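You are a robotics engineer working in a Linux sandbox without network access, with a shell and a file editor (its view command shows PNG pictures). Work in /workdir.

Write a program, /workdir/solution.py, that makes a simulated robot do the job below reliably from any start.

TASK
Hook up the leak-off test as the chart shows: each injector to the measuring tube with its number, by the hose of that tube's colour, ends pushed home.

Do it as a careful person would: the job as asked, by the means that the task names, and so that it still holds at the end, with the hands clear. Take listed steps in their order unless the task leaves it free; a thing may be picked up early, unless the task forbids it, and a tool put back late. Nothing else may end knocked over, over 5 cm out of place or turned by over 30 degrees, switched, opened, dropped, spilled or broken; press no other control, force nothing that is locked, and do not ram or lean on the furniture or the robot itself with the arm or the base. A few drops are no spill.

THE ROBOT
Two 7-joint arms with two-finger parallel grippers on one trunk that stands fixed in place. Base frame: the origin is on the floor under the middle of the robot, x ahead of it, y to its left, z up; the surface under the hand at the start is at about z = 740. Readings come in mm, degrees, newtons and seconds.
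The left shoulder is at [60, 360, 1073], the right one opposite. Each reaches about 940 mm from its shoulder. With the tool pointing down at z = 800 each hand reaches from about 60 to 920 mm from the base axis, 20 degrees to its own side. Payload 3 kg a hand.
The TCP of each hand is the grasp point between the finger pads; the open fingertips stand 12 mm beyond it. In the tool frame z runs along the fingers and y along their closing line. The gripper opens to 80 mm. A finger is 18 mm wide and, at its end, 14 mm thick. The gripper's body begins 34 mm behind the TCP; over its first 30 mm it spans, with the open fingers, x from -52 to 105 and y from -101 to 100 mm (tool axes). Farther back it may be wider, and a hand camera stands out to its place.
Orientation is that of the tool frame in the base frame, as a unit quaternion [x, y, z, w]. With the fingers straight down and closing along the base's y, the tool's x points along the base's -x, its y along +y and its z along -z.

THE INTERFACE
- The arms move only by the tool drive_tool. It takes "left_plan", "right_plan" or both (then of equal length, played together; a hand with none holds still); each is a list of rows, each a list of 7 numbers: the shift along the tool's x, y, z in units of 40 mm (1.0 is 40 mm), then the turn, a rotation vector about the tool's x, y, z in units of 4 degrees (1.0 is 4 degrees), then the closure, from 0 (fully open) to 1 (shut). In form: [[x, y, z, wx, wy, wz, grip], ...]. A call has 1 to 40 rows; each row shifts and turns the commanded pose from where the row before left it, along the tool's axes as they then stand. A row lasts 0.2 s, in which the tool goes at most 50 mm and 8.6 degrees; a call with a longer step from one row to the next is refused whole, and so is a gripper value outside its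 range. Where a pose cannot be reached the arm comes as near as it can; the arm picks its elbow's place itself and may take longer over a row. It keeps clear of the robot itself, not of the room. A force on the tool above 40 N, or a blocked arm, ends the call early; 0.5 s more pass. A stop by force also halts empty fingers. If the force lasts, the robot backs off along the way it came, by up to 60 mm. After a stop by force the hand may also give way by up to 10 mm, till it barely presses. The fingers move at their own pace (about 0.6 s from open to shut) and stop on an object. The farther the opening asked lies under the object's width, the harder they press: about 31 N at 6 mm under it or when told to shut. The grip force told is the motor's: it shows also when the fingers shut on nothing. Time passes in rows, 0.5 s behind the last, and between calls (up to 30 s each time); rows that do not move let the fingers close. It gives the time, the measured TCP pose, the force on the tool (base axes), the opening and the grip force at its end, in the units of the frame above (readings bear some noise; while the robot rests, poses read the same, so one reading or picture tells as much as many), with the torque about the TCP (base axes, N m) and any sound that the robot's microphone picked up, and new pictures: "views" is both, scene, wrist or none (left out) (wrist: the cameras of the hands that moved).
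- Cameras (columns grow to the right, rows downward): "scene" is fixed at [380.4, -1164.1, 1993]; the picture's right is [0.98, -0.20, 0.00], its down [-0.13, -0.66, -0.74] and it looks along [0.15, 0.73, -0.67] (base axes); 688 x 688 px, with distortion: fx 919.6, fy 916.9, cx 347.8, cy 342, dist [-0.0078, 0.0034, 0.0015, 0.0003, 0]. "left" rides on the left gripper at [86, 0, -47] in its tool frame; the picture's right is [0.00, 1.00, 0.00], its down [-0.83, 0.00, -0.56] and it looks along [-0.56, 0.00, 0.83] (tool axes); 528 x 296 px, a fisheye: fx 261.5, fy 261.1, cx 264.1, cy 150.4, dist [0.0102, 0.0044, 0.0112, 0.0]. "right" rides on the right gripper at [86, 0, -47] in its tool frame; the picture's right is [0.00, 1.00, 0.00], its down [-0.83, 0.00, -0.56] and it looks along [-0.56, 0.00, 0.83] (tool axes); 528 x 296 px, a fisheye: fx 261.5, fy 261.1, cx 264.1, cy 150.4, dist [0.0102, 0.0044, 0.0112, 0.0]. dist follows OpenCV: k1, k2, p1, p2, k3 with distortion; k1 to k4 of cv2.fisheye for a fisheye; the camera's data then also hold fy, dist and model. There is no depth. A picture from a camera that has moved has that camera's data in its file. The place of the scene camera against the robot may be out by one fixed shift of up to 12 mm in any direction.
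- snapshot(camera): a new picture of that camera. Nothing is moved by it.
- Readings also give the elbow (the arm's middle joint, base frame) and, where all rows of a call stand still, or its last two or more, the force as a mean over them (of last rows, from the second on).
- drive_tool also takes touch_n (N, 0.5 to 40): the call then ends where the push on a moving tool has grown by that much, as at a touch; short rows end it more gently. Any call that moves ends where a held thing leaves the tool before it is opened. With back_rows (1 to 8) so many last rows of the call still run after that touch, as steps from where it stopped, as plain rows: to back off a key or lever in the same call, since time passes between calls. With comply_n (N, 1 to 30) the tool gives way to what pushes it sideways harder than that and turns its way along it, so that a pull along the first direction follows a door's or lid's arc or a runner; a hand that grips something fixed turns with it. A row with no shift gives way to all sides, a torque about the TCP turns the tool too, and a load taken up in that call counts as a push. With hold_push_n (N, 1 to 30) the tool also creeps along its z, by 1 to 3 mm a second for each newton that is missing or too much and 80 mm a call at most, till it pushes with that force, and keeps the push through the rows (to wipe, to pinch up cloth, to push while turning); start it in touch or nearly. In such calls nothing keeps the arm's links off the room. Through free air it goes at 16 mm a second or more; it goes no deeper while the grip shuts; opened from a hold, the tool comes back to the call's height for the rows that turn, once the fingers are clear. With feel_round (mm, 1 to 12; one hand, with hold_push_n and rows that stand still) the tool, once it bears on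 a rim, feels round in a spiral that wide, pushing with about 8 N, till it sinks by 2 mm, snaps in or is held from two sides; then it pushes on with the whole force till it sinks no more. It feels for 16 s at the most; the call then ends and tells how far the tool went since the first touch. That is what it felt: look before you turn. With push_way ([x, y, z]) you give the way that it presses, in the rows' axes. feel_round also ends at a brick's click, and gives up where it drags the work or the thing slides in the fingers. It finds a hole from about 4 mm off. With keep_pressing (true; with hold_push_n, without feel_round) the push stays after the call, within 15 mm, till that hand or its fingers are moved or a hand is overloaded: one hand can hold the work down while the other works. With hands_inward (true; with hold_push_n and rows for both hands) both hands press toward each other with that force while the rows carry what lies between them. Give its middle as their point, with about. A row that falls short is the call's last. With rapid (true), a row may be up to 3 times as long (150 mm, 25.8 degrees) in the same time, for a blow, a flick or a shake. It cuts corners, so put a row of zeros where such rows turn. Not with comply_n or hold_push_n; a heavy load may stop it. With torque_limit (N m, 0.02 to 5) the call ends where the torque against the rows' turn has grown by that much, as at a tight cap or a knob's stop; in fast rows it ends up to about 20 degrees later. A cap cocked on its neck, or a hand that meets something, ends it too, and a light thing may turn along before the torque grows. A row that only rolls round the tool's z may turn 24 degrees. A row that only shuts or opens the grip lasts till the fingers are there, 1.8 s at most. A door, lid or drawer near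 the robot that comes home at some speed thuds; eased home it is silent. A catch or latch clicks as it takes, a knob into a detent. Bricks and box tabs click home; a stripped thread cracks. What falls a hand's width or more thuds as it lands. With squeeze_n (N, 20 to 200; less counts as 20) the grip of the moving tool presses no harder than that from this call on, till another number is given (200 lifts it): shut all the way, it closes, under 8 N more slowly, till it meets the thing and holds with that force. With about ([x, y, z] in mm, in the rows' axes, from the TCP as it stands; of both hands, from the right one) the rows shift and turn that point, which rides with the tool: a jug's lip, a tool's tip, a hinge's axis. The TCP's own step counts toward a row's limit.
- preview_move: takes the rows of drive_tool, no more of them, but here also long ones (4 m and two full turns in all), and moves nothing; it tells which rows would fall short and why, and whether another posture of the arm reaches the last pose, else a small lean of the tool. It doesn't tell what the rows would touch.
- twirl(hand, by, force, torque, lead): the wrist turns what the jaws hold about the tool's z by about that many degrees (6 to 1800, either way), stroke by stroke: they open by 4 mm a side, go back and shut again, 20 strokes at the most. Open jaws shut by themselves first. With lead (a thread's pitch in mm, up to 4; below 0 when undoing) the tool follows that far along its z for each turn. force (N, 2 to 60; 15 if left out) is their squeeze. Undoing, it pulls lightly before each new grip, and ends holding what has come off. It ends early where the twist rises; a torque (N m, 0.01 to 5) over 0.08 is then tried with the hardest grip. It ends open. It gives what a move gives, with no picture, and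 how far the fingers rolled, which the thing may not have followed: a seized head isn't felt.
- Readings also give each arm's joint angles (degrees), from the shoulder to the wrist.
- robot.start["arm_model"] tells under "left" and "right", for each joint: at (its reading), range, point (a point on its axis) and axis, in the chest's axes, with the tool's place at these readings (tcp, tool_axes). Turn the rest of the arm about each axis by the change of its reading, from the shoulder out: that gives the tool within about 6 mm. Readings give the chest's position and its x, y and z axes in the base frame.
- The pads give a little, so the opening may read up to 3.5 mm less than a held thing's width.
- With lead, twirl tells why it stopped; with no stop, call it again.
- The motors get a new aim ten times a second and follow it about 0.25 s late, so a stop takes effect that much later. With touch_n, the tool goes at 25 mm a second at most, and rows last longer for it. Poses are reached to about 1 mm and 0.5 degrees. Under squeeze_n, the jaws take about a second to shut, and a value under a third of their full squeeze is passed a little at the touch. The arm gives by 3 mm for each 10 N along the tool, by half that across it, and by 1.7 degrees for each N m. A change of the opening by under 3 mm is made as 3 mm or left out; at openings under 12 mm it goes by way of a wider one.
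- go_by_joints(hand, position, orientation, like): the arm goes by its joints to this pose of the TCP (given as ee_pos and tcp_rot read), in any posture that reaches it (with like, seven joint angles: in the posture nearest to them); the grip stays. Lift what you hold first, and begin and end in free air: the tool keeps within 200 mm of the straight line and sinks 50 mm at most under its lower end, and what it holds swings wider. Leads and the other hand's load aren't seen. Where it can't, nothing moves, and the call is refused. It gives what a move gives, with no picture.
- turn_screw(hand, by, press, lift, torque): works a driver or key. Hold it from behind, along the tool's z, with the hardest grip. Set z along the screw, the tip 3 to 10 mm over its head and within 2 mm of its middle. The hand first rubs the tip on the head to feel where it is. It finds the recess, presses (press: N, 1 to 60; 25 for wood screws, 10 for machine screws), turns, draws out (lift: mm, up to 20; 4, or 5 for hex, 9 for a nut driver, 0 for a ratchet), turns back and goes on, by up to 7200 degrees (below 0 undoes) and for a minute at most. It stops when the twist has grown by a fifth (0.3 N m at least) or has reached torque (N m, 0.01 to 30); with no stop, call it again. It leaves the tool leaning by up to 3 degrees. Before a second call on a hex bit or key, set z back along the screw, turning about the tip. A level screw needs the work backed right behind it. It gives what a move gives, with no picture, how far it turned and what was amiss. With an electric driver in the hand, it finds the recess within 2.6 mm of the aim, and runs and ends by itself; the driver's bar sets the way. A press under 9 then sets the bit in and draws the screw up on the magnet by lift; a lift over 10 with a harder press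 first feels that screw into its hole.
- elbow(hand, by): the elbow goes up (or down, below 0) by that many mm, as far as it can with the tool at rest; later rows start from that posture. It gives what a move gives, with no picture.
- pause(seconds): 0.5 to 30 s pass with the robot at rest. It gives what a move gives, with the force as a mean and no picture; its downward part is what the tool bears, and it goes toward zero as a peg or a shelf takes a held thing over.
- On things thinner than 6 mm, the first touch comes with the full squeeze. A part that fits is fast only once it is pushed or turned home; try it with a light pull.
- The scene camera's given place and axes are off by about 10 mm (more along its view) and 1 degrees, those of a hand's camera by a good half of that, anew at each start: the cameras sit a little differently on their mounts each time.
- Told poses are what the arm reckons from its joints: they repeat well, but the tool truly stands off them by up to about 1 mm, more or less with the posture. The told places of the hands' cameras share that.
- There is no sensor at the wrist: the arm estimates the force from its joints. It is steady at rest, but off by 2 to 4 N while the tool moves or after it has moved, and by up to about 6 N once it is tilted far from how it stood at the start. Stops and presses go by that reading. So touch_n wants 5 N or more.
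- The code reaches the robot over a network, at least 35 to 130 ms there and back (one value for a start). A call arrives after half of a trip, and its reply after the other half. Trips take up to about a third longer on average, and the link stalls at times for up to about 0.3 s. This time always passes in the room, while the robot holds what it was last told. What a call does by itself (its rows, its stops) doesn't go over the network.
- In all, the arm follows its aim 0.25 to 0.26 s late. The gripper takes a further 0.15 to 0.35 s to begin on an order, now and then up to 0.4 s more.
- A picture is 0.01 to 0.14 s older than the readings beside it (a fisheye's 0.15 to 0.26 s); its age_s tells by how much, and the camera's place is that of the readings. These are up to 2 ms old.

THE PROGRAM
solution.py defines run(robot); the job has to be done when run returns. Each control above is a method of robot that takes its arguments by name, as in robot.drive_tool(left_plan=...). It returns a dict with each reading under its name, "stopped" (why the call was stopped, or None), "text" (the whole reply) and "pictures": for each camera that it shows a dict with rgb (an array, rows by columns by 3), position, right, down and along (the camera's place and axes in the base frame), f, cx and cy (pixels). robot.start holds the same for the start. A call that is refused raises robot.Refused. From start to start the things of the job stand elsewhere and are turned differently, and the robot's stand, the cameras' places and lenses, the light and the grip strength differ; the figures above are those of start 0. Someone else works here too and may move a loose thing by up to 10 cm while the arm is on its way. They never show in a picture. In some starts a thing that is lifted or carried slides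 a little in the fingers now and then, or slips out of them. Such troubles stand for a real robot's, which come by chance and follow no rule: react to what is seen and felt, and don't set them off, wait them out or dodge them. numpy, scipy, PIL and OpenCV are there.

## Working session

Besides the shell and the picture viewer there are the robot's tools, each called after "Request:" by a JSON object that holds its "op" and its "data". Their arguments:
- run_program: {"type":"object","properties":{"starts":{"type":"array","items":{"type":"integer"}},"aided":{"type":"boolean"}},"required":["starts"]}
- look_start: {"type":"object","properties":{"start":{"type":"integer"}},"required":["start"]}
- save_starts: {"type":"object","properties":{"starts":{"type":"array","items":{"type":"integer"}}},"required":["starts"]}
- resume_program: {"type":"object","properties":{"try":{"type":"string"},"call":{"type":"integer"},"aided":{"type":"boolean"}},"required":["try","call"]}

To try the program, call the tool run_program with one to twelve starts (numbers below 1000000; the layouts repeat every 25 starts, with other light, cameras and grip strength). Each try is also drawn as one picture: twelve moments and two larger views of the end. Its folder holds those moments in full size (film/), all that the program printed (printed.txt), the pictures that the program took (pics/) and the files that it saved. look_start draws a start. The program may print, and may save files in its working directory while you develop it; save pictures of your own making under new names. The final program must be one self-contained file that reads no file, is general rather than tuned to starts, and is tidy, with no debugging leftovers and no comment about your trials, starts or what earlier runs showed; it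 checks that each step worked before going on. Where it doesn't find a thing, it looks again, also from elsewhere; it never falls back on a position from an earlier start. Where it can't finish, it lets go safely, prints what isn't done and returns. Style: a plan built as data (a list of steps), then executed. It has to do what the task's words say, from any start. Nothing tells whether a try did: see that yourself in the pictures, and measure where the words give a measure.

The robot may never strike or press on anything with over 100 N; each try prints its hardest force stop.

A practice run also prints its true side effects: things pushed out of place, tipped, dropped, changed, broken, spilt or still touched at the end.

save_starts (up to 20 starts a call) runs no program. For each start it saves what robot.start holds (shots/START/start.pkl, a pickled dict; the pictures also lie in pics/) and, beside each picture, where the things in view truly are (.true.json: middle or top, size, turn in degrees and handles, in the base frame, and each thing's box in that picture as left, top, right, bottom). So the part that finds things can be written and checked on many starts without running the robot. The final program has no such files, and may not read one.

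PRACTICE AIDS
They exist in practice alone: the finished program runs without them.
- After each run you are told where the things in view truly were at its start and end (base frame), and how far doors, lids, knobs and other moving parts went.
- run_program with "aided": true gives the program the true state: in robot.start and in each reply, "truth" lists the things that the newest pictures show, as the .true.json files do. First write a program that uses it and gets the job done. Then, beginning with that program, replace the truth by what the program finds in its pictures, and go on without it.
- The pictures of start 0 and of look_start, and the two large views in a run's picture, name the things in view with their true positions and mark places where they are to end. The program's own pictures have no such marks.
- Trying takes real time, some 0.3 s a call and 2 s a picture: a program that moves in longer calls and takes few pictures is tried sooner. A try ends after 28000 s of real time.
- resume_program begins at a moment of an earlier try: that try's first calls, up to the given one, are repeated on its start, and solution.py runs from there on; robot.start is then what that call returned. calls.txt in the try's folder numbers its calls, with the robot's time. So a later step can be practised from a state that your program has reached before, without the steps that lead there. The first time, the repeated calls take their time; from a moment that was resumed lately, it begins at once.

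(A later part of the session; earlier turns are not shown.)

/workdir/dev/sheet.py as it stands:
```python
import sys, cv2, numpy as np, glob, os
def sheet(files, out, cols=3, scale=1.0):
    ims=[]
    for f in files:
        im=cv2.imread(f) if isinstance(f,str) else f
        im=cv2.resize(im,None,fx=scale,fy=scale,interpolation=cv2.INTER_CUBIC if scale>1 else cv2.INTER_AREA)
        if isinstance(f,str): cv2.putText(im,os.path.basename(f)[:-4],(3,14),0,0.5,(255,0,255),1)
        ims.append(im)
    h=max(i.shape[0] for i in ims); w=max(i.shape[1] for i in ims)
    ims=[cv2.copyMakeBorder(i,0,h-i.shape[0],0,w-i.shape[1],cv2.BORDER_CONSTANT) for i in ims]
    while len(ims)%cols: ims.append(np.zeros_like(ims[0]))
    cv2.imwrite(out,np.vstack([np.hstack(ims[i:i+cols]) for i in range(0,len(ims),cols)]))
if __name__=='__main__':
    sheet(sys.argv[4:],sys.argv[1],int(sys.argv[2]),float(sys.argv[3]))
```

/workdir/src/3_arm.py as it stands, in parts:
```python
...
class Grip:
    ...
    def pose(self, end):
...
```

Request:
{"op": "run_program", "data": {"starts": [0], "aided": true}}

```text
start 0: the program ran to its end; ended at 718 s after 500 calls; force stops 2, the hardest at 55 N; side effects: none; picture: runs/009_start0/film.png
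truly, at the start (base frame, mm): red hose middle [492.0, -168.0, 743.0]; red hose end middle [493.0, -17.0, 747.0], turned 10.0 degrees; red hose end middle [543.0, -26.0, 747.0], turned 162.0 degrees; blue hose middle [663.0, 346.0, 743.0]; blue hose end middle [614.0, 203.0, 747.0], turned 8.0 degrees; blue hose end middle [663.0, 195.0, 747.0], turned 107.0 degrees; yellow hose middle [600.0, 170.0, 743.0]; yellow hose end middle [594.0, 43.0, 747.0], turned 18.0 degrees; yellow hose end middle [639.0, 22.0, 747.0], turned 151.0 degrees; green hose middle [692.0, -234.0, 743.0]; green hose end middle [637.0, -97.0, 747.0], turned -167.0 degrees; green hose end middle [684.0, -81.0, 747.0], turned 24.0 degrees
truly, at the end (base frame, mm): red hose middle [677.0, 17.0, 833.0]; red hose end middle [731.0, -67.0, 875.0], turned 61.0 degrees; red hose end middle [750.0, 47.0, 878.0], turned -40.0 degrees; blue hose middle [504.0, 189.0, 743.0]; blue hose end middle [524.0, -3.0, 747.0], turned -177.0 degrees; blue hose end middle [670.0, 186.0, 747.0], turned -123.0 degrees; yellow hose middle [596.0, -149.0, 783.0]; yellow hose end middle [731.0, -151.0, 875.0], turned -60.0 degrees; yellow hose end middle [665.0, 10.0, 747.0], turned 115.0 degrees; green hose middle [612.0, -187.0, 776.0]; green hose end middle [731.0, -193.0, 875.0], turned -88.0 degrees; green hose end middle [698.0, -58.0, 747.0], turned 158.0 degrees
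park 4 - there is no way to move the green hose
park 4 - there is no way to move the green hose
park 4 - there is no way to move the green hose
park 4 - there is no way to move the green hose
connect tube 2 - the hose end does not come to lie clear
connect tube 2 - the hose end does not come to lie clear
connect tube 2 - the grip on the blue hose end reads 42 mm
connect tube 2 - the grip on the blue hose end reads 0 mm
connect injector 2 - the blue hose end is not where it was
connect injector 2 - the blue hose end is not where it was
connect injector 2 - the blue hose end is not where it was
connect injector 2 - the blue hose end is not where it was
connect injector 3 - there is no way to move the yellow hose
connect injector 3 - there is no way to move the yellow hose
connect injector 3 - there is no way to move the yellow hose
connect injector 3 - there is no way to move the yellow hose
connect injector 4 - there is no way to move the green hose
connect injector 4 - there is no way to move the green hose
connect injector 4 - there is no way to move the green hose
connect injector 4 - there is no way to move the green hose
Not done: blue hose to tube 2
Not done: blue hose to injector 2
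Not done: yellow hose to injector 3
Not done: green hose to injector 4
calls 500 pics 127 sim 717.6 real 1019
```

```bash
cd /workdir; cut -c1-210 runs/009_start0/log.txt | head -120
```

```text
#32 48s kit [[[744.3, -130.3, 875.6] 0.16] [[750.0, 144.6, 865.7] 0.18]] [[1.9, -1.7, -9.6, 0.3, 0.6, 0.2] [1.5, -4.9, -8.1, 0.3, 0.4, 0.6]] [green yellow blue red]
#32 48s connect tube 4
#34 51s   -> search [[End(g [637.0, -98.7, 747.0] y110 r0 s0.97) End(g [684.3, -82.5, 747.0] y109 r0 s0.97)] [v34]]
#34 51s relocate t4 [End(g [637.0, -98.7, 747.0] y110 r0 s0.97) End(g [684.3, -82.5, 747.0] y109 r0 s0.97)] [v34]
#35 51s    preview r right hand would fall short: row 4, 5, 6, 7, 8, 9, 10, 11, 12 (row 4: the arm would meet the other arm; short by 86.0 mm and 0.0 degrees; no clear pos
#36 51s examine L G(-90,20) End(g [637.0, -98.7, 747.0] y110 r0 s0.97)
#41 58s   -> examine [End(g [637.4, -97.5, 747.0] y109 r0 s1.00) [v39 v41]]
#43 62s      shut L P([634, -99, 762] 19 20) err [0.9, -0.3, 1.1] F [-0.8, -3.1, 6.6] o 25.10
#49 69s   -> relocate End(g [604.3, -90.3, 747.0] y110 r0 s0.00)
#52 79s   -> search [[End(g [608.2, -90.3, 747.0] y110 r0 s0.99) End(g [685.0, -80.3, 747.0] y110 r0 s0.99)] [v52]]
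#53 79s examine R G(0,12) End(g [608.2, -90.3, 747.0] y110 r0 s0.99)
#58 88s   -> examine [End(g [607.3, -88.9, 747.5] y108 r-9 s0.93) [v56 v58]]
#58 88s relocate t4 [End(g [608.2, -90.3, 747.0] y110 r0 s0.99) End(g [685.0, -80.3, 747.0] y110 r0 s0.99)] [v52]
#59 88s    preview l left hand would fall short: row 4, 5, 6, 7, 8, 9, 10, 11, 12, 13 (row 4: the arm would meet the other arm; short by 97.0 mm and 2.0 degrees; no clear 
#60 88s examine R G(-90,0) End(g [608.2, -90.3, 747.0] y110 r0 s0.99)
#65 98s   -> examine [End(g [607.9, -89.5, 747.0] y110 r0 s1.00) [v63 v65]]
#67 101s      shut R P([608, -89, 762] 20 0) err [-1.1, 1.0, 1.6] F [-1.7, -0.9, 6.6] o 25.10
#73 108s   -> relocate End(g [584.3, -70.3, 747.0] y110 r0 s0.00)
#75 111s   -> search [[End(g [687.2, -72.6, 747.0] y106 r0 s0.99) End(g [584.3, -71.1, 747.0] y109 r0 s0.99)] [v75]]
#76 111s examine R G(0,12) End(g [584.3, -71.1, 747.0] y109 r0 s0.99)
#81 120s   -> examine [End(g [582.8, -69.9, 747.0] y110 r0 s0.87) [v79 v81]]
#81 120s plug t4 R G(0,12) 0.16 End(g [582.8, -69.9, 747.0] y110 r0 s0.87)
#83 124s      shut R P([583, -72, 755] 110 12) err [-1.2, 0.4, 0.3] F [-2.0, -1.9, 3.4] o 12.50
#91 139s    !! drive_tool r None ['heard: snap']
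#91 139s      drive R P([741, -194, 884] 0 12) err [-9.0, 0.7, -1.1] F [-28.6, -3.5, 5.1] o 12.50 {'step': 2, 'touch_n': 30}
#93 143s      drive R P([723, -193, 927] 0 11) err [7.4, 0.4, 0.0] F [-0.7, 0.6, 2.3] o 27.70 
#95 144s park 4
#97 147s   -> search [[End(g [700.3, -58.0, 747.0] y67 r0 s0.99)] [v97]]
#97 147s relocate i4 [End(g [700.3, -58.0, 747.0] y67 r0 s0.99)] [v97] [594.5, -233.3, 747.0]
#97 147s   XX relocate there is no way to move the green hose
#97 147s   XX park there is no way to move the green hose
#97 147s park 4
#99 148s   -> search [[End(g [700.6, -58.2, 747.0] y67 r0 s0.99)] [v99]]
#99 148s relocate i4 [End(g [700.6, -58.2, 747.0] y67 r0 s0.99)] [v99] [594.5, -233.3, 747.0]
#99 148s   XX relocate there is no way to move the green hose
#99 148s   XX park there is no way to move the green hose
#99 148s park 4
#101 150s   -> search [[End(g [700.6, -58.1, 747.0] y66 r0 s0.99)] [v101]]
#101 150s relocate i4 [End(g [700.6, -58.1, 747.0] y66 r0 s0.99)] [v101] [594.5, -233.3, 747.0]
#101 150s   XX relocate there is no way to move the green hose
#101 150s   XX park there is no way to move the green hose
#101 150s park 4
#103 152s   -> search [[End(g [700.6, -58.1, 747.0] y66 r0 s0.99)] [v103]]
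#103 152s relocate i4 [End(g [700.6, -58.1, 747.0] y66 r0 s0.99)] [v103] [594.5, -233.3, 747.0]
#103 152s   XX relocate there is no way to move the green hose
#103 152s   XX park there is no way to move the green hose
#103 152s connect tube 1
#105 155s   -> search [[End(r [494.7, -17.1, 747.0] y79 r0 s1.00) End(r [543.8, -25.8, 747.0] y80 r0 s1.00)] [v105]]
#106 155s examine R G(0,12) End(r [494.7, -17.1, 747.0] y79 r0 s1.00)
#110 162s   -> examine [End(r [494.3, -15.4, 747.0] y80 r0 s0.87) [v108 v110]]
#110 162s plug t1 R G(0,12) 0.16 End(r [494.3, -15.4, 747.0] y80 r0 s0.87)
#112 165s      shut R P([494, -17, 755] 80 12) err [0.7, -0.5, -0.3] F [1.8, 0.2, 3.2] o 12.50
#120 179s    !! drive_tool r None ['heard: snap']
#120 179s      drive R P([739, -68, 883] 0 12) err [-8.2, 0.6, -0.4] F [-26.4, -5.6, 4.4] o 12.50 {'step': 2, 'touch_n': 30}
#122 183s      drive R P([723, -67, 927] 0 11) err [7.5, -1.0, 0.6] F [0.8, 1.4, 0.5] o 27.70 
#124 184s connect injector 1
#126 186s   -> search [[End(r [574.4, 25.6, 747.0] y119 r0 s0.99)] [v126]]
#126 186s relocate i1 [End(r [574.4, 25.6, 747.0] y119 r0 s0.99)] [v126]
#127 186s    preview l left hand would fall short: row 3, 4, 5, 6, 7, 8, 9, 10, 11, 12 (row 3: the arm would meet the other arm; short by 85.0 mm and 4.0 degrees; no clear p
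#128 186s examine R G(-90,0) End(r [574.4, 25.6, 747.0] y119 r0 s0.99)
#133 193s   -> examine [End(r [574.2, 26.0, 747.0] y120 r0 s1.00) [v131 v133]]
#135 197s      shut R P([574, 26, 762] 30 0) err [-0.9, 0.2, 1.6] F [-1.5, 0.7, 6.1] o 25.10
#141 205s   -> relocate End(r [524.3, 69.7, 747.0] y119 r0 s0.00)
#144 214s   -> search [[End(r [522.9, 68.7, 747.0] y119 r0 s0.99)] [v144]]
#145 214s examine L G(180,-40) End(r [522.9, 68.7, 747.0] y119 r0 s0.99)
#150 222s   -> examine [End(r [522.9, 69.0, 747.0] y120 r0 s0.91) [v148 v150]]
#150 222s plug i1 L G(180,-40) 145.18 End(r [522.9, 69.0, 747.0] y120 r0 s0.91)
#152 225s      shut L P([525, 65, 756] -60 -40) err [0.7, -0.1, -0.4] F [-1.1, 2.7, 1.3] o 12.50
#160 240s    !! drive_tool l None ['heard: snap']
#160 240s      drive L P([742, 52, 874] 325 50) err [0.3, 0.6, 9.4] F [-6.3, -2.8, 20.0] o 12.50 {'step': 2, 'touch_n': 30}
#162 243s      drive L P([714, 73, 912] -35 51) err [-0.3, -0.6, -9.4] F [-2.0, -6.1, 1.1] o 27.70 
#164 244s connect tube 2
#166 248s   -> search [[End(b [614.0, 201.7, 747.0] y-98 r-0 s0.98) End(b [663.4, 193.5, 747.0] y-99 r-0 s0.98)] [v166]]
#166 248s relocate t2 [End(b [614.0, 201.7, 747.0] y-98 r-0 s0.98) End(b [663.4, 193.5, 747.0] y-99 r-0 s0.98)] [v166]
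#167 248s examine L G(90,0) End(b [614.0, 201.7, 747.0] y-98 r-0 s0.98)
#172 254s   -> examine [End(b [614.5, 201.9, 747.0] y-99 r0 s0.99) [v170 v172]]
#174 258s      shut L P([614, 202, 762] -9 0) err [0.4, -0.5, 1.0] F [-0.6, 0.2, 0.8] o 25.10
#180 266s   -> relocate End(b [544.3, 129.7, 747.0] y-98 r0 s0.00)
#182 270s   -> search [[End(b [674.7, 179.5, 747.0] y-76 r-0 s0.98) End(b [544.0, 129.3, 747.0] y-96 r-0 s0.97)] [v182]]
#183 270s    preview r right hand would fall short: row 4, 5, 6, 7, 8, 9, 10, 11 (row 4: the arm would meet the other arm; short by 159.0 mm and 23.0 degrees; another postur
#184 270s    preview r right hand would fall short: row 3, 4, 5, 6, 7, 8, 9, 10, 11 (row 3: the arm would meet the other arm; short by 5.0 mm and 1.0 degrees; another postur
#185 270s examine L G(0,12) End(b [544.0, 129.3, 747.0] y-96 r-0 s0.97)
#190 278s   -> examine [End(b [543.3, 128.5, 747.0] y-94 r-12 s0.84) [v188 v190]]
#190 278s relocate t2 [End(b [544.0, 129.3, 747.0] y-96 r-0 s0.97) End(b [674.7, 179.5, 747.0] y-76 r-0 s0.98)] [v182]
#191 278s examine L G(90,0) End(b [544.0, 129.3, 747.0] y-96 r-0 s0.97)
#196 288s   -> examine [End(b [545.2, 129.7, 747.0] y-99 r0 s0.95) [v194 v196]]
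#198 291s      shut L P([545, 130, 762] -9 0) err [0.4, -0.3, 0.8] F [-2.0, -0.2, 2.7] o 25.10
#204 299s   -> relocate End(b [524.3, 69.7, 747.0] y-96 r0 s0.00)
#206 302s   -> search [[End(b [677.8, 170.6, 747.0] y-57 r-0 s0.99) End(b [525.1, 68.3, 747.0] y-91 r-0 s0.98)] [v206]]
#207 302s    preview r right hand would fall short: row 4, 5, 6, 7, 8, 9, 10, 11, 12, 13, 14 (row 4: the arm would meet the other arm; short by 138.0 mm and 20.0 degrees; an
#208 302s    preview r right hand would fall short: row 4, 5, 6, 7, 8, 9, 10, 11, 12 (row 4: the arm would meet the other arm; short by 155.0 mm and 23.0 degrees; another po
#209 302s examine L G(0,12) End(b [525.1, 68.3, 747.0] y-91 r-0 s0.98)
#214 311s   -> examine [End(b [525.0, 66.5, 745.6] y-89 r-9 s0.80) [v212 v214]]
#214 311s relocate t2 [End(b [525.1, 68.3, 747.0] y-91 r-0 s0.98) End(b [677.8, 170.6, 747.0] y-57 r-0 s0.99)] [v206]
#215 311s examine L G(90,0) End(b [525.1, 68.3, 747.0] y-91 r-0 s0.98)
#220 320s   -> examine [End(b [526.2, 68.4, 747.0] y-91 r0 s0.94) [v218 v220]]
#222 324s      shut L P([526, 68, 762] -1 0) err [0.4, -0.6, 1.2] F [2.4, -1.5, 2.8] o 24.70
#228 332s   -> relocate End(b [524.3, 9.7, 747.0] y-91 r0 s0.00)
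#228 332s   XX connect the hose end does not come to lie clear
#228 332s connect tube 2
#230 334s   -> search [[End(b [678.4, 172.6, 747.0] y-58 r-0 s0.96) End(b [526.2, 20.1, 747.0] y-87 r-0 s0.93)] [v230]]
#231 334s    preview r right hand would fall short: row 3, 4, 5, 6, 7, 8, 9, 10, 11, 12 (row 3: the arm would meet the other arm; short by 135.0 mm and 21.0 degrees; no clea
#232 334s    preview r right hand would fall short: row 3, 4, 5, 6, 7, 8, 9, 10, 11, 12 (row 3: the arm would meet the other arm; short by 148.0 mm and 23.0 degrees; no clea
#233 334s examine L G(0,12) End(b [526.2, 20.1, 747.0] y-87 r-0 s0.93)
#238 343s   -> examine [End(b [526.0, 19.1, 746.7] y-84 r-10 s0.81) [v236 v238]]
#238 343s relocate t2 [End(b [526.2, 20.1, 747.0] y-87 r-0 s0.93) End(b [678.4, 172.6, 747.0] y-58 r-0 s0.96)] [v230]
#239 343s examine L G(90,0) End(b [526.2, 20.1, 747.0] y-87 r-0 s0.93)
#244 352s   -> examine [End(b [527.1, 20.3, 747.0] y-86 r0 s0.97) [v242 v244]]
#246 356s      shut L P([527, 20, 762] 4 0) err [0.9, -0.8, 0.9] F [-0.7, -1.4, 3.4] o 25.10
#252 364s   -> relocate End(b [524.3, -30.3, 747.0] y-87 r0 s0.00)
#254 367s   -> search [[End(b [678.8, 178.4, 747.0] y-62 r-0 s0.92) End(b [527.7, 6.2, 747.0] y-84 r-0 s0.90)] [v254]]
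#255 367s    preview r right hand would fall short: row 3, 4, 5, 6, 7, 8, 9, 10, 11, 12 (row 3: the arm would meet the other arm; short by 147.0 mm and 22.0 degrees; no clea
#256 367s    preview r right hand would fall short: row 3, 4, 5, 6, 7, 8, 9, 10, 11, 12 (row 3: the arm would meet the other arm; short by 156.0 mm and 24.0 degrees; no clea
#257 367s examine L G(0,12) End(b [527.7, 6.2, 747.0] y-84 r-0 s0.90)
#262 376s   -> examine [End(b [527.5, 5.2, 747.3] y-84 r-11 s0.80) [v260 v262]]
#262 376s relocate t2 [End(b [527.7, 6.2, 747.0] y-84 r-0 s0.90) End(b [678.8, 178.4, 747.0] y-62 r-0 s0.92)] [v254]
#263 376s examine L G(90,0) End(b [527.7, 6.2, 747.0] y-84 r-0 s0.90)
#268 385s   -> examine [End(b [528.6, 5.5, 747.0] y-86 r0 s0.99) [v266 v268]]
#270 389s      shut L P([529, 6, 762] 4 0) err [1.1, -0.7, 1.8] F [-2.7, -2.0, 6.4] o 25.10
#276 397s   -> relocate End(b [544.3, -30.3, 747.0] y-84 r0 s0.00)
```

View /workdir/runs/009_start0/film.png

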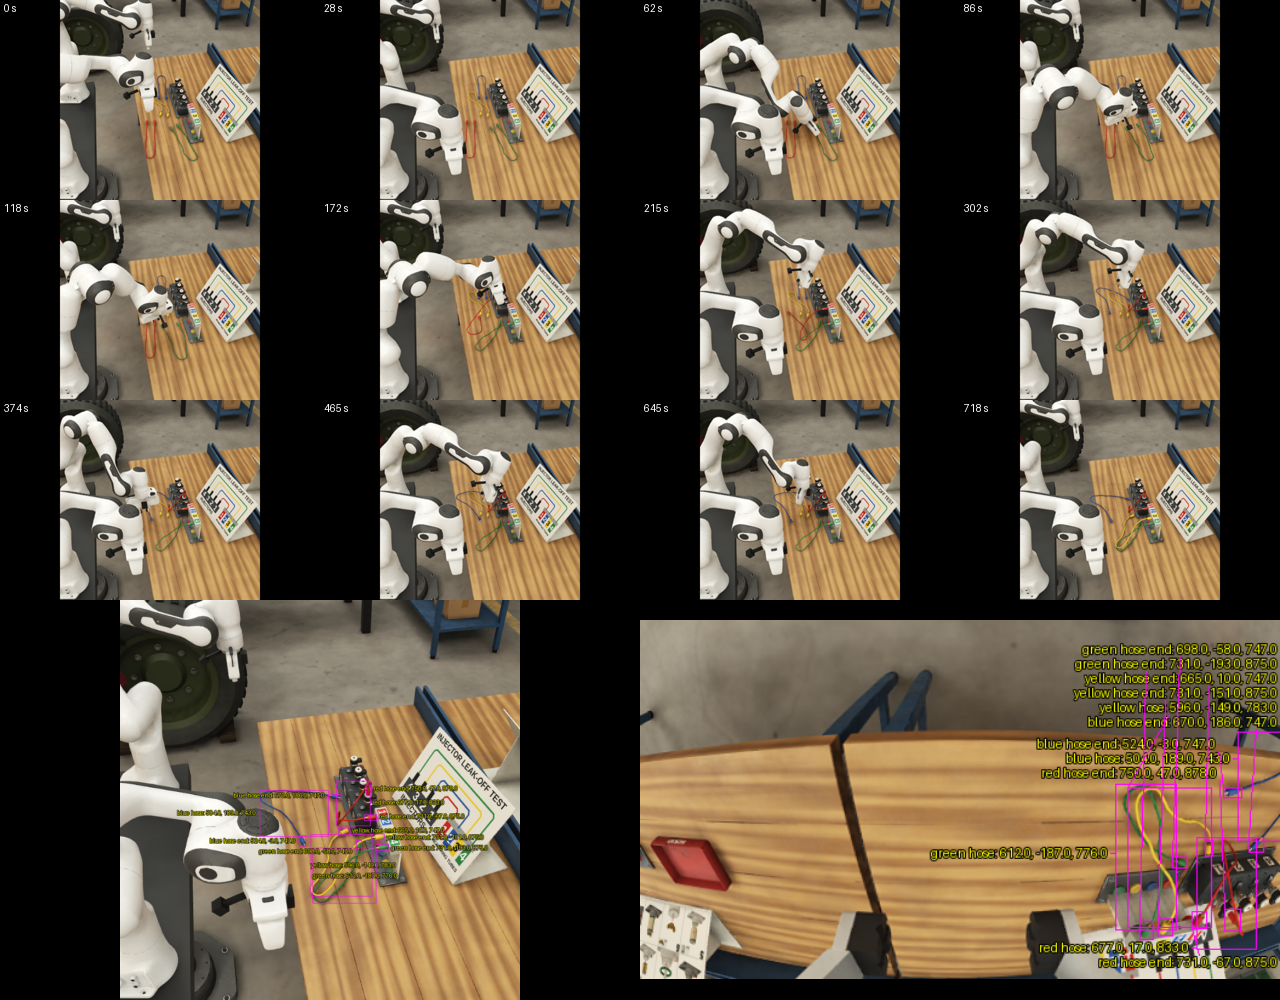

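```bash
cd /workdir
R=runs/009_start0; python3 dev/sheet.py v/a.png 3 1 $R/v{034,075,097,126,144,166,182,206,230,254,079,081}.png; grep -n '!!\|XX\|shut' $R/log.txt | cut -c1-200 | tail -32 | head -22
```

```text
310:#475 684s    !! drive_tool l None ['stops so far: 2, the hardest at 55 N']
311:#476 685s    !! drive_tool l None ['stops so far: 2, the hardest at 55 N']
312:#478 687s    !! drive_tool l None ['stops so far: 2, the hardest at 55 N']
313:#479 690s    !! drive_tool l stopped in row 13 (left hand): the force on the tool changed by as much as was asked; the commanded pose now lies on the row's line, as far along as the tool got ['hea
315:#480 692s    !! drive_tool l None ['stops so far: 2, the hardest at 55 N']
316:#481 693s    !! drive_tool l None ['stops so far: 2, the hardest at 55 N']
318:#483 696s    !! drive_tool l None ['stops so far: 2, the hardest at 55 N']
321:#484 696s   XX relocate there is no way to move the yellow hose
322:#484 696s   XX connect there is no way to move the yellow hose
324:#485 698s    !! drive_tool l None ['stops so far: 2, the hardest at 55 N']
326:#486 699s    !! drive_tool l None ['stops so far: 2, the hardest at 55 N']
329:#487 699s   XX relocate there is no way to move the yellow hose
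330:#487 699s   XX connect there is no way to move the yellow hose
332:#488 701s    !! drive_tool l None ['stops so far: 2, the hardest at 55 N']
335:#489 701s   XX relocate there is no way to move the yellow hose
336:#489 701s   XX connect there is no way to move the yellow hose
338:#490 704s    !! drive_tool l None ['stops so far: 2, the hardest at 55 N']
341:#491 704s   XX relocate there is no way to move the yellow hose
342:#491 704s   XX connect there is no way to move the yellow hose
344:#492 706s    !! drive_tool l None ['stops so far: 2, the hardest at 55 N']
347:#493 706s   XX relocate there is no way to move the green hose
348:#493 706s   XX connect there is no way to move the green hose
```

View /workdir/v/a.png

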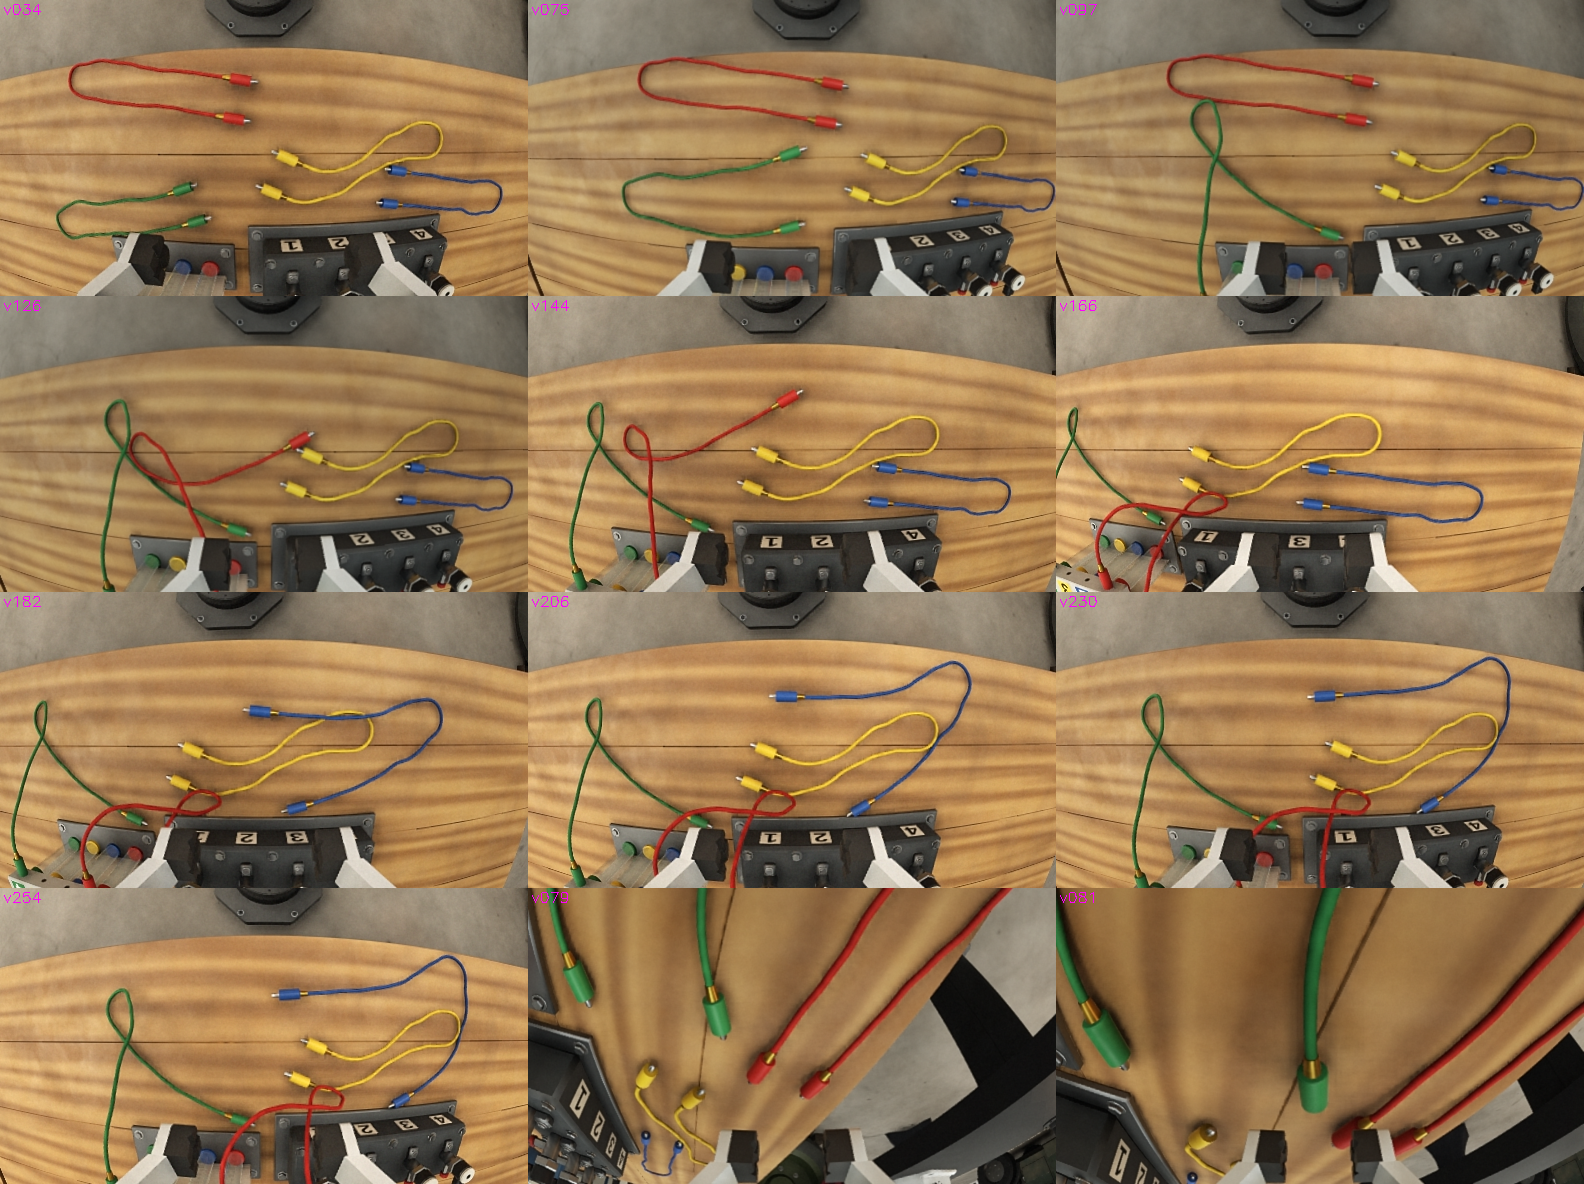

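```bash
cd /workdir && R=runs/009_start0; grep -v "None \['stops so far" $R/log.txt | sed -n '150,262p' | grep -v preview | cut -c1-235 | grep -v 'relocate t2\|search' | head -64
```

```text
#340 483s   -> examine [End(b [579.6, 3.4, 747.0] y-74 r0 s0.95) [v338 v340]]
#342 486s    !! drive_tool l stopped in row 1 (left hand): the force on the tool passed its limit at 40 N (the readings are from after the stop); the commanded pose is now the measured one ['stops so far: 1, the hardest at 40 N', 'stop
#342 486s      shut L P([580, 3, 762] 16 0) err [1.4, -1.3, 3.6] F [-0.5, -1.6, 5.4] o 42.20
#344 488s   XX pick the grip on the blue hose end reads 42 mm
#344 488s   XX relocate the grip on the blue hose end reads 42 mm
#344 488s   XX connect the grip on the blue hose end reads 42 mm
#344 488s connect tube 2
#345 492s      drive L P([594, 97, 990] 0 -25) err [1.3, -2.7, 3.1] F [0.1, 1.9, -2.5] o 50.20 
#348 493s examine L G(90,0) End(b [574.1, 32.3, 747.0] y-72 r-0 s0.83)
#352 498s   -> examine [End(b [575.1, 31.9, 747.0] y-72 r0 s0.94) [v350 v352]]
#354 501s      shut L P([575, 32, 762] 18 0) err [0.6, -0.1, 1.0] F [-1.2, -0.9, 2.6] o 24.70
#360 509s   -> relocate End(b [524.3, 9.7, 747.0] y-72 r0 s0.00)
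#365 512s examine L G(0,12) End(b [522.9, 11.0, 747.0] y-78 r-0 s0.96)
#370 521s   -> examine [End(b [523.0, 9.5, 746.9] y-77 r-12 s0.86) [v368 v370]]
#371 521s examine L G(90,0) End(b [522.9, 11.0, 747.0] y-78 r-0 s0.96)
#376 530s   -> examine [End(b [523.6, 11.2, 747.0] y-77 r0 s0.97) [v374 v376]]
#378 534s      shut L P([524, 11, 762] 13 0) err [0.7, 1.2, 1.0] F [-0.1, 1.2, 4.5] o 25.10
#384 542s   -> relocate End(b [564.3, -30.3, 747.0] y-78 r0 s0.00)
#389 545s examine L G(0,12) End(b [563.3, -8.2, 747.0] y-75 r-0 s0.95)
#394 553s   -> examine [End(b [564.7, -11.4, 744.5] y-74 r-10 s0.88) [v392 v394]]
#395 553s examine L G(90,0) End(b [563.3, -8.2, 747.0] y-75 r-0 s0.95)
#400 562s   -> examine [End(b [564.1, -7.3, 747.0] y-75 r0 s0.95) [v398 v400]]
#402 566s    !! drive_tool l stopped in row 1 (left hand): the force on the tool passed its limit at 55 N (the readings are from after the stop); the commanded pose is now the measured one ['stops so far: 2, the hardest at 55 N', 'stop
#402 566s      shut L P([564, -7, 762] 15 0) err [1.5, -0.1, 3.6] F [0.1, -1.8, 1.9] o 0.00
#404 568s      drive L P([564, -7, 802] 15 0) err [1.1, 0.2, 3.2] F [1.2, 0.0, -0.4] o 50.20 
#405 570s   XX pick the grip on the blue hose end reads 0 mm
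#405 570s   XX relocate the grip on the blue hose end reads 0 mm
#405 570s   XX connect the grip on the blue hose end reads 0 mm
#405 570s connect injector 2
#408 572s examine L G(180,-40) End(b [563.0, 12.7, 747.0] y-74 r-0 s0.88)
#411 579s   XX examine the blue hose end is not where it was
#411 579s   XX connect the blue hose end is not where it was
#411 579s connect injector 2
#414 585s examine L G(180,-40) End(b [562.7, 13.1, 747.0] y-73 r-0 s0.90)
#416 590s   XX examine the blue hose end is not where it was
#416 590s   XX connect the blue hose end is not where it was
#416 590s connect injector 2
#418 596s relocate i2 [End(b [563.6, 11.3, 747.0] y-74 r-0 s0.79) End(b [676.5, 189.6, 747.0] y-54 r-0 s0.99)] [v418]
#419 596s examine L G(90,0) End(b [563.6, 11.3, 747.0] y-74 r-0 s0.79)
#424 602s   -> examine [End(b [563.4, 14.2, 747.0] y-72 r0 s0.99) [v422 v424]]
#426 606s      shut L P([563, 14, 762] 18 0) err [-0.2, -0.7, 1.1] F [-2.4, -0.8, 3.3] o 24.70
#432 614s   -> relocate End(b [524.3, -10.3, 747.0] y-74 r0 s0.00)
#435 617s examine L G(180,-40) End(b [522.9, -8.0, 747.0] y-79 r-0 s0.91)
#438 624s   XX examine the blue hose end is not where it was
#438 624s   XX connect the blue hose end is not where it was
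#438 624s connect injector 2
#441 629s examine L G(180,-40) End(b [523.9, -11.5, 747.0] y-80 r-0 s0.80)
#443 634s   XX examine the blue hose end is not where it was
#443 634s   XX connect the blue hose end is not where it was
#443 634s connect tube 3
#445 640s relocate t3 [End(y [596.1, 38.3, 747.0] y-116 r-0 s0.93) End(y [639.3, 20.4, 747.0] y-120 r-0 s0.96)] [v445]
#446 640s examine L G(90,0) End(y [596.1, 38.3, 747.0] y-116 r-0 s0.93)
#451 646s   -> examine [End(y [595.9, 38.4, 747.0] y-117 r0 s1.00) [v449 v451]]
#453 650s      shut L P([596, 38, 762] -27 0) err [-0.6, -0.5, 1.0] F [-2.4, -0.3, 4.7] o 25.10
#459 660s   -> relocate End(y [584.3, 9.7, 747.0] y-56 r0 s0.00)
#464 663s examine L G(0,20) End(y [583.8, 7.7, 747.0] y-91 r-0 s0.95)
#469 672s   -> examine [End(y [582.9, 7.7, 747.0] y-92 r0 s0.86) [v467 v469]]
#469 672s plug t3 L G(0,20) 0.16 End(y [582.9, 7.7, 747.0] y-92 r0 s0.86)
#471 675s      shut L P([583, 11, 756] -92 20) err [-0.0, 0.1, 0.4] F [0.1, -0.1, 1.3] o 12.50
#479 690s    !! drive_tool l stopped in row 13 (left hand): the force on the tool changed by as much as was asked; the commanded pose now lies on the row's line, as far along as the tool got ['heard: snap', 'stops so far: 2, the hardes
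#479 690s      drive L P([738, -152, 884] 0 20) err [-8.8, 1.1, 0.1] F [-6.0, 1.1, 4.5] o 12.50 {'step': 2, 'touch_n': 30}
#482 693s connect injector 3
#484 696s relocate i3 [End(y [661.3, 8.8, 747.0] y28 r0 s0.83)] [v484]
#484 696s   XX relocate there is no way to move the yellow hose
```

```bash
cd /workdir && R=runs/009_start0; python3 dev/sheet.py v/a.png 3 1 $R/v{340,400,411,416,484,469}.png
```

```text
(no output)
```

View /workdir/v/a.png

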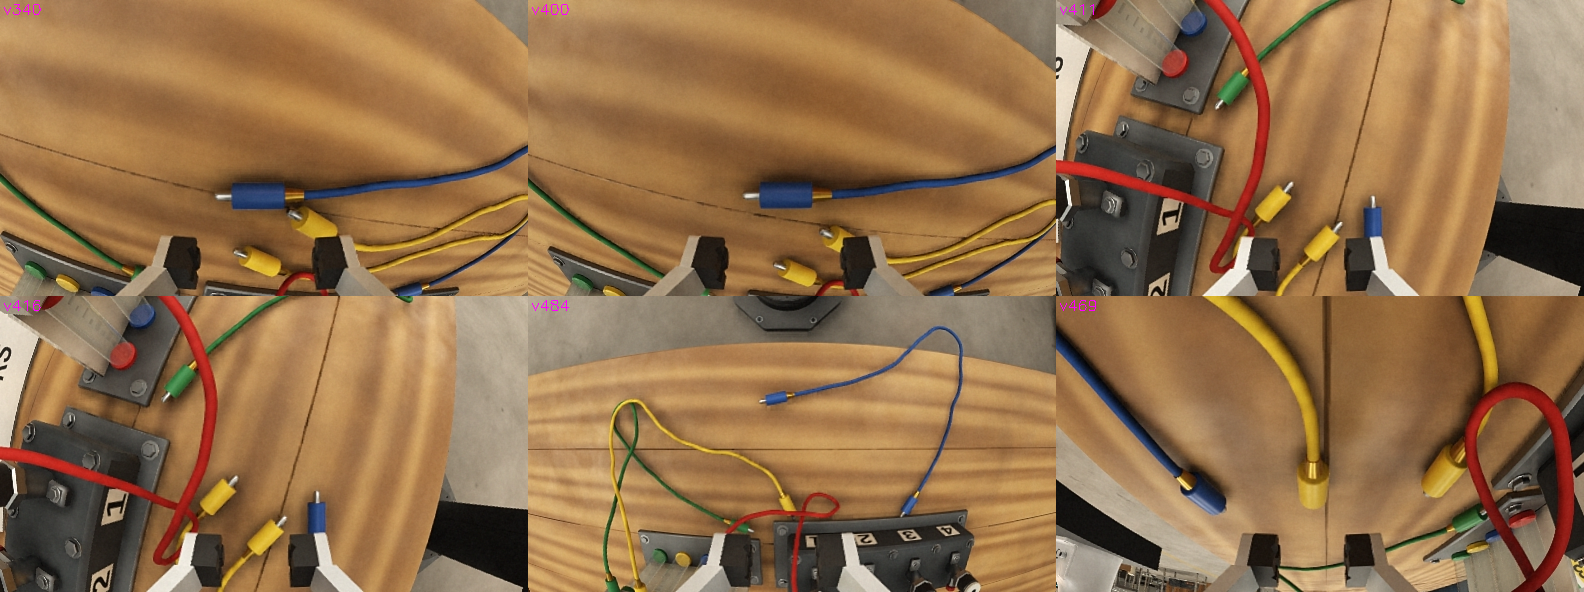

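```bash
cd /workdir
R=runs/009_start0; ls $R | grep '^v' | tr '\n' ' ' | cut -c1-330; python3 - <<'E'
import cv2,sys,numpy as np
sys.path.insert(0,'dev'); from sheet import sheet
ims=[]
for n in (84,89,94,113,118,123,153,158,163,472,477,482):
    im=cv2.imread(f'runs/009_start0/v{n:03d}.png')
    if im is None: print('no',n); continue
    im=im[146:296,184:344].copy(); im=cv2.resize(im,None,fx=1.6,fy=1.6,interpolation=cv2.INTER_CUBIC); cv2.putText(im,str(n),(3,14),0,0.5,(255,0,255),1); ims.append(im)
sheet(ims,'v/a.png',6,1)
E
```

```text
v003.png v005.png v007.png v009.png v011.png v013.png v015.png v017.png v020.png v022.png v024.png v026.png v028.png v030.png v032.png v034.png v039.png v041.png v052.png v056.png v058.png v063.png v065.png v075.png v079.png v081.png v084.png v089.png v095.png v097.png v099.png v101.png v103.png v105.png v108.png v110.png v113.p
no 94
no 123
no 163[ WARN:0@0.017] global loadsave.cpp:275 findDecoder imread_('runs/009_start0/v094.png'): can't open/read file: check file path/integrity
[ WARN:0@0.024] global loadsave.cpp:275 findDecoder imread_('runs/009_start0/v123.png'): can't open/read file: check file path/integrity
[ WARN:0@0.030] global loadsave.cpp:275 findDecoder imread_('runs/009_start0/v163.png'): can't open/read file: check file path/integrity
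```

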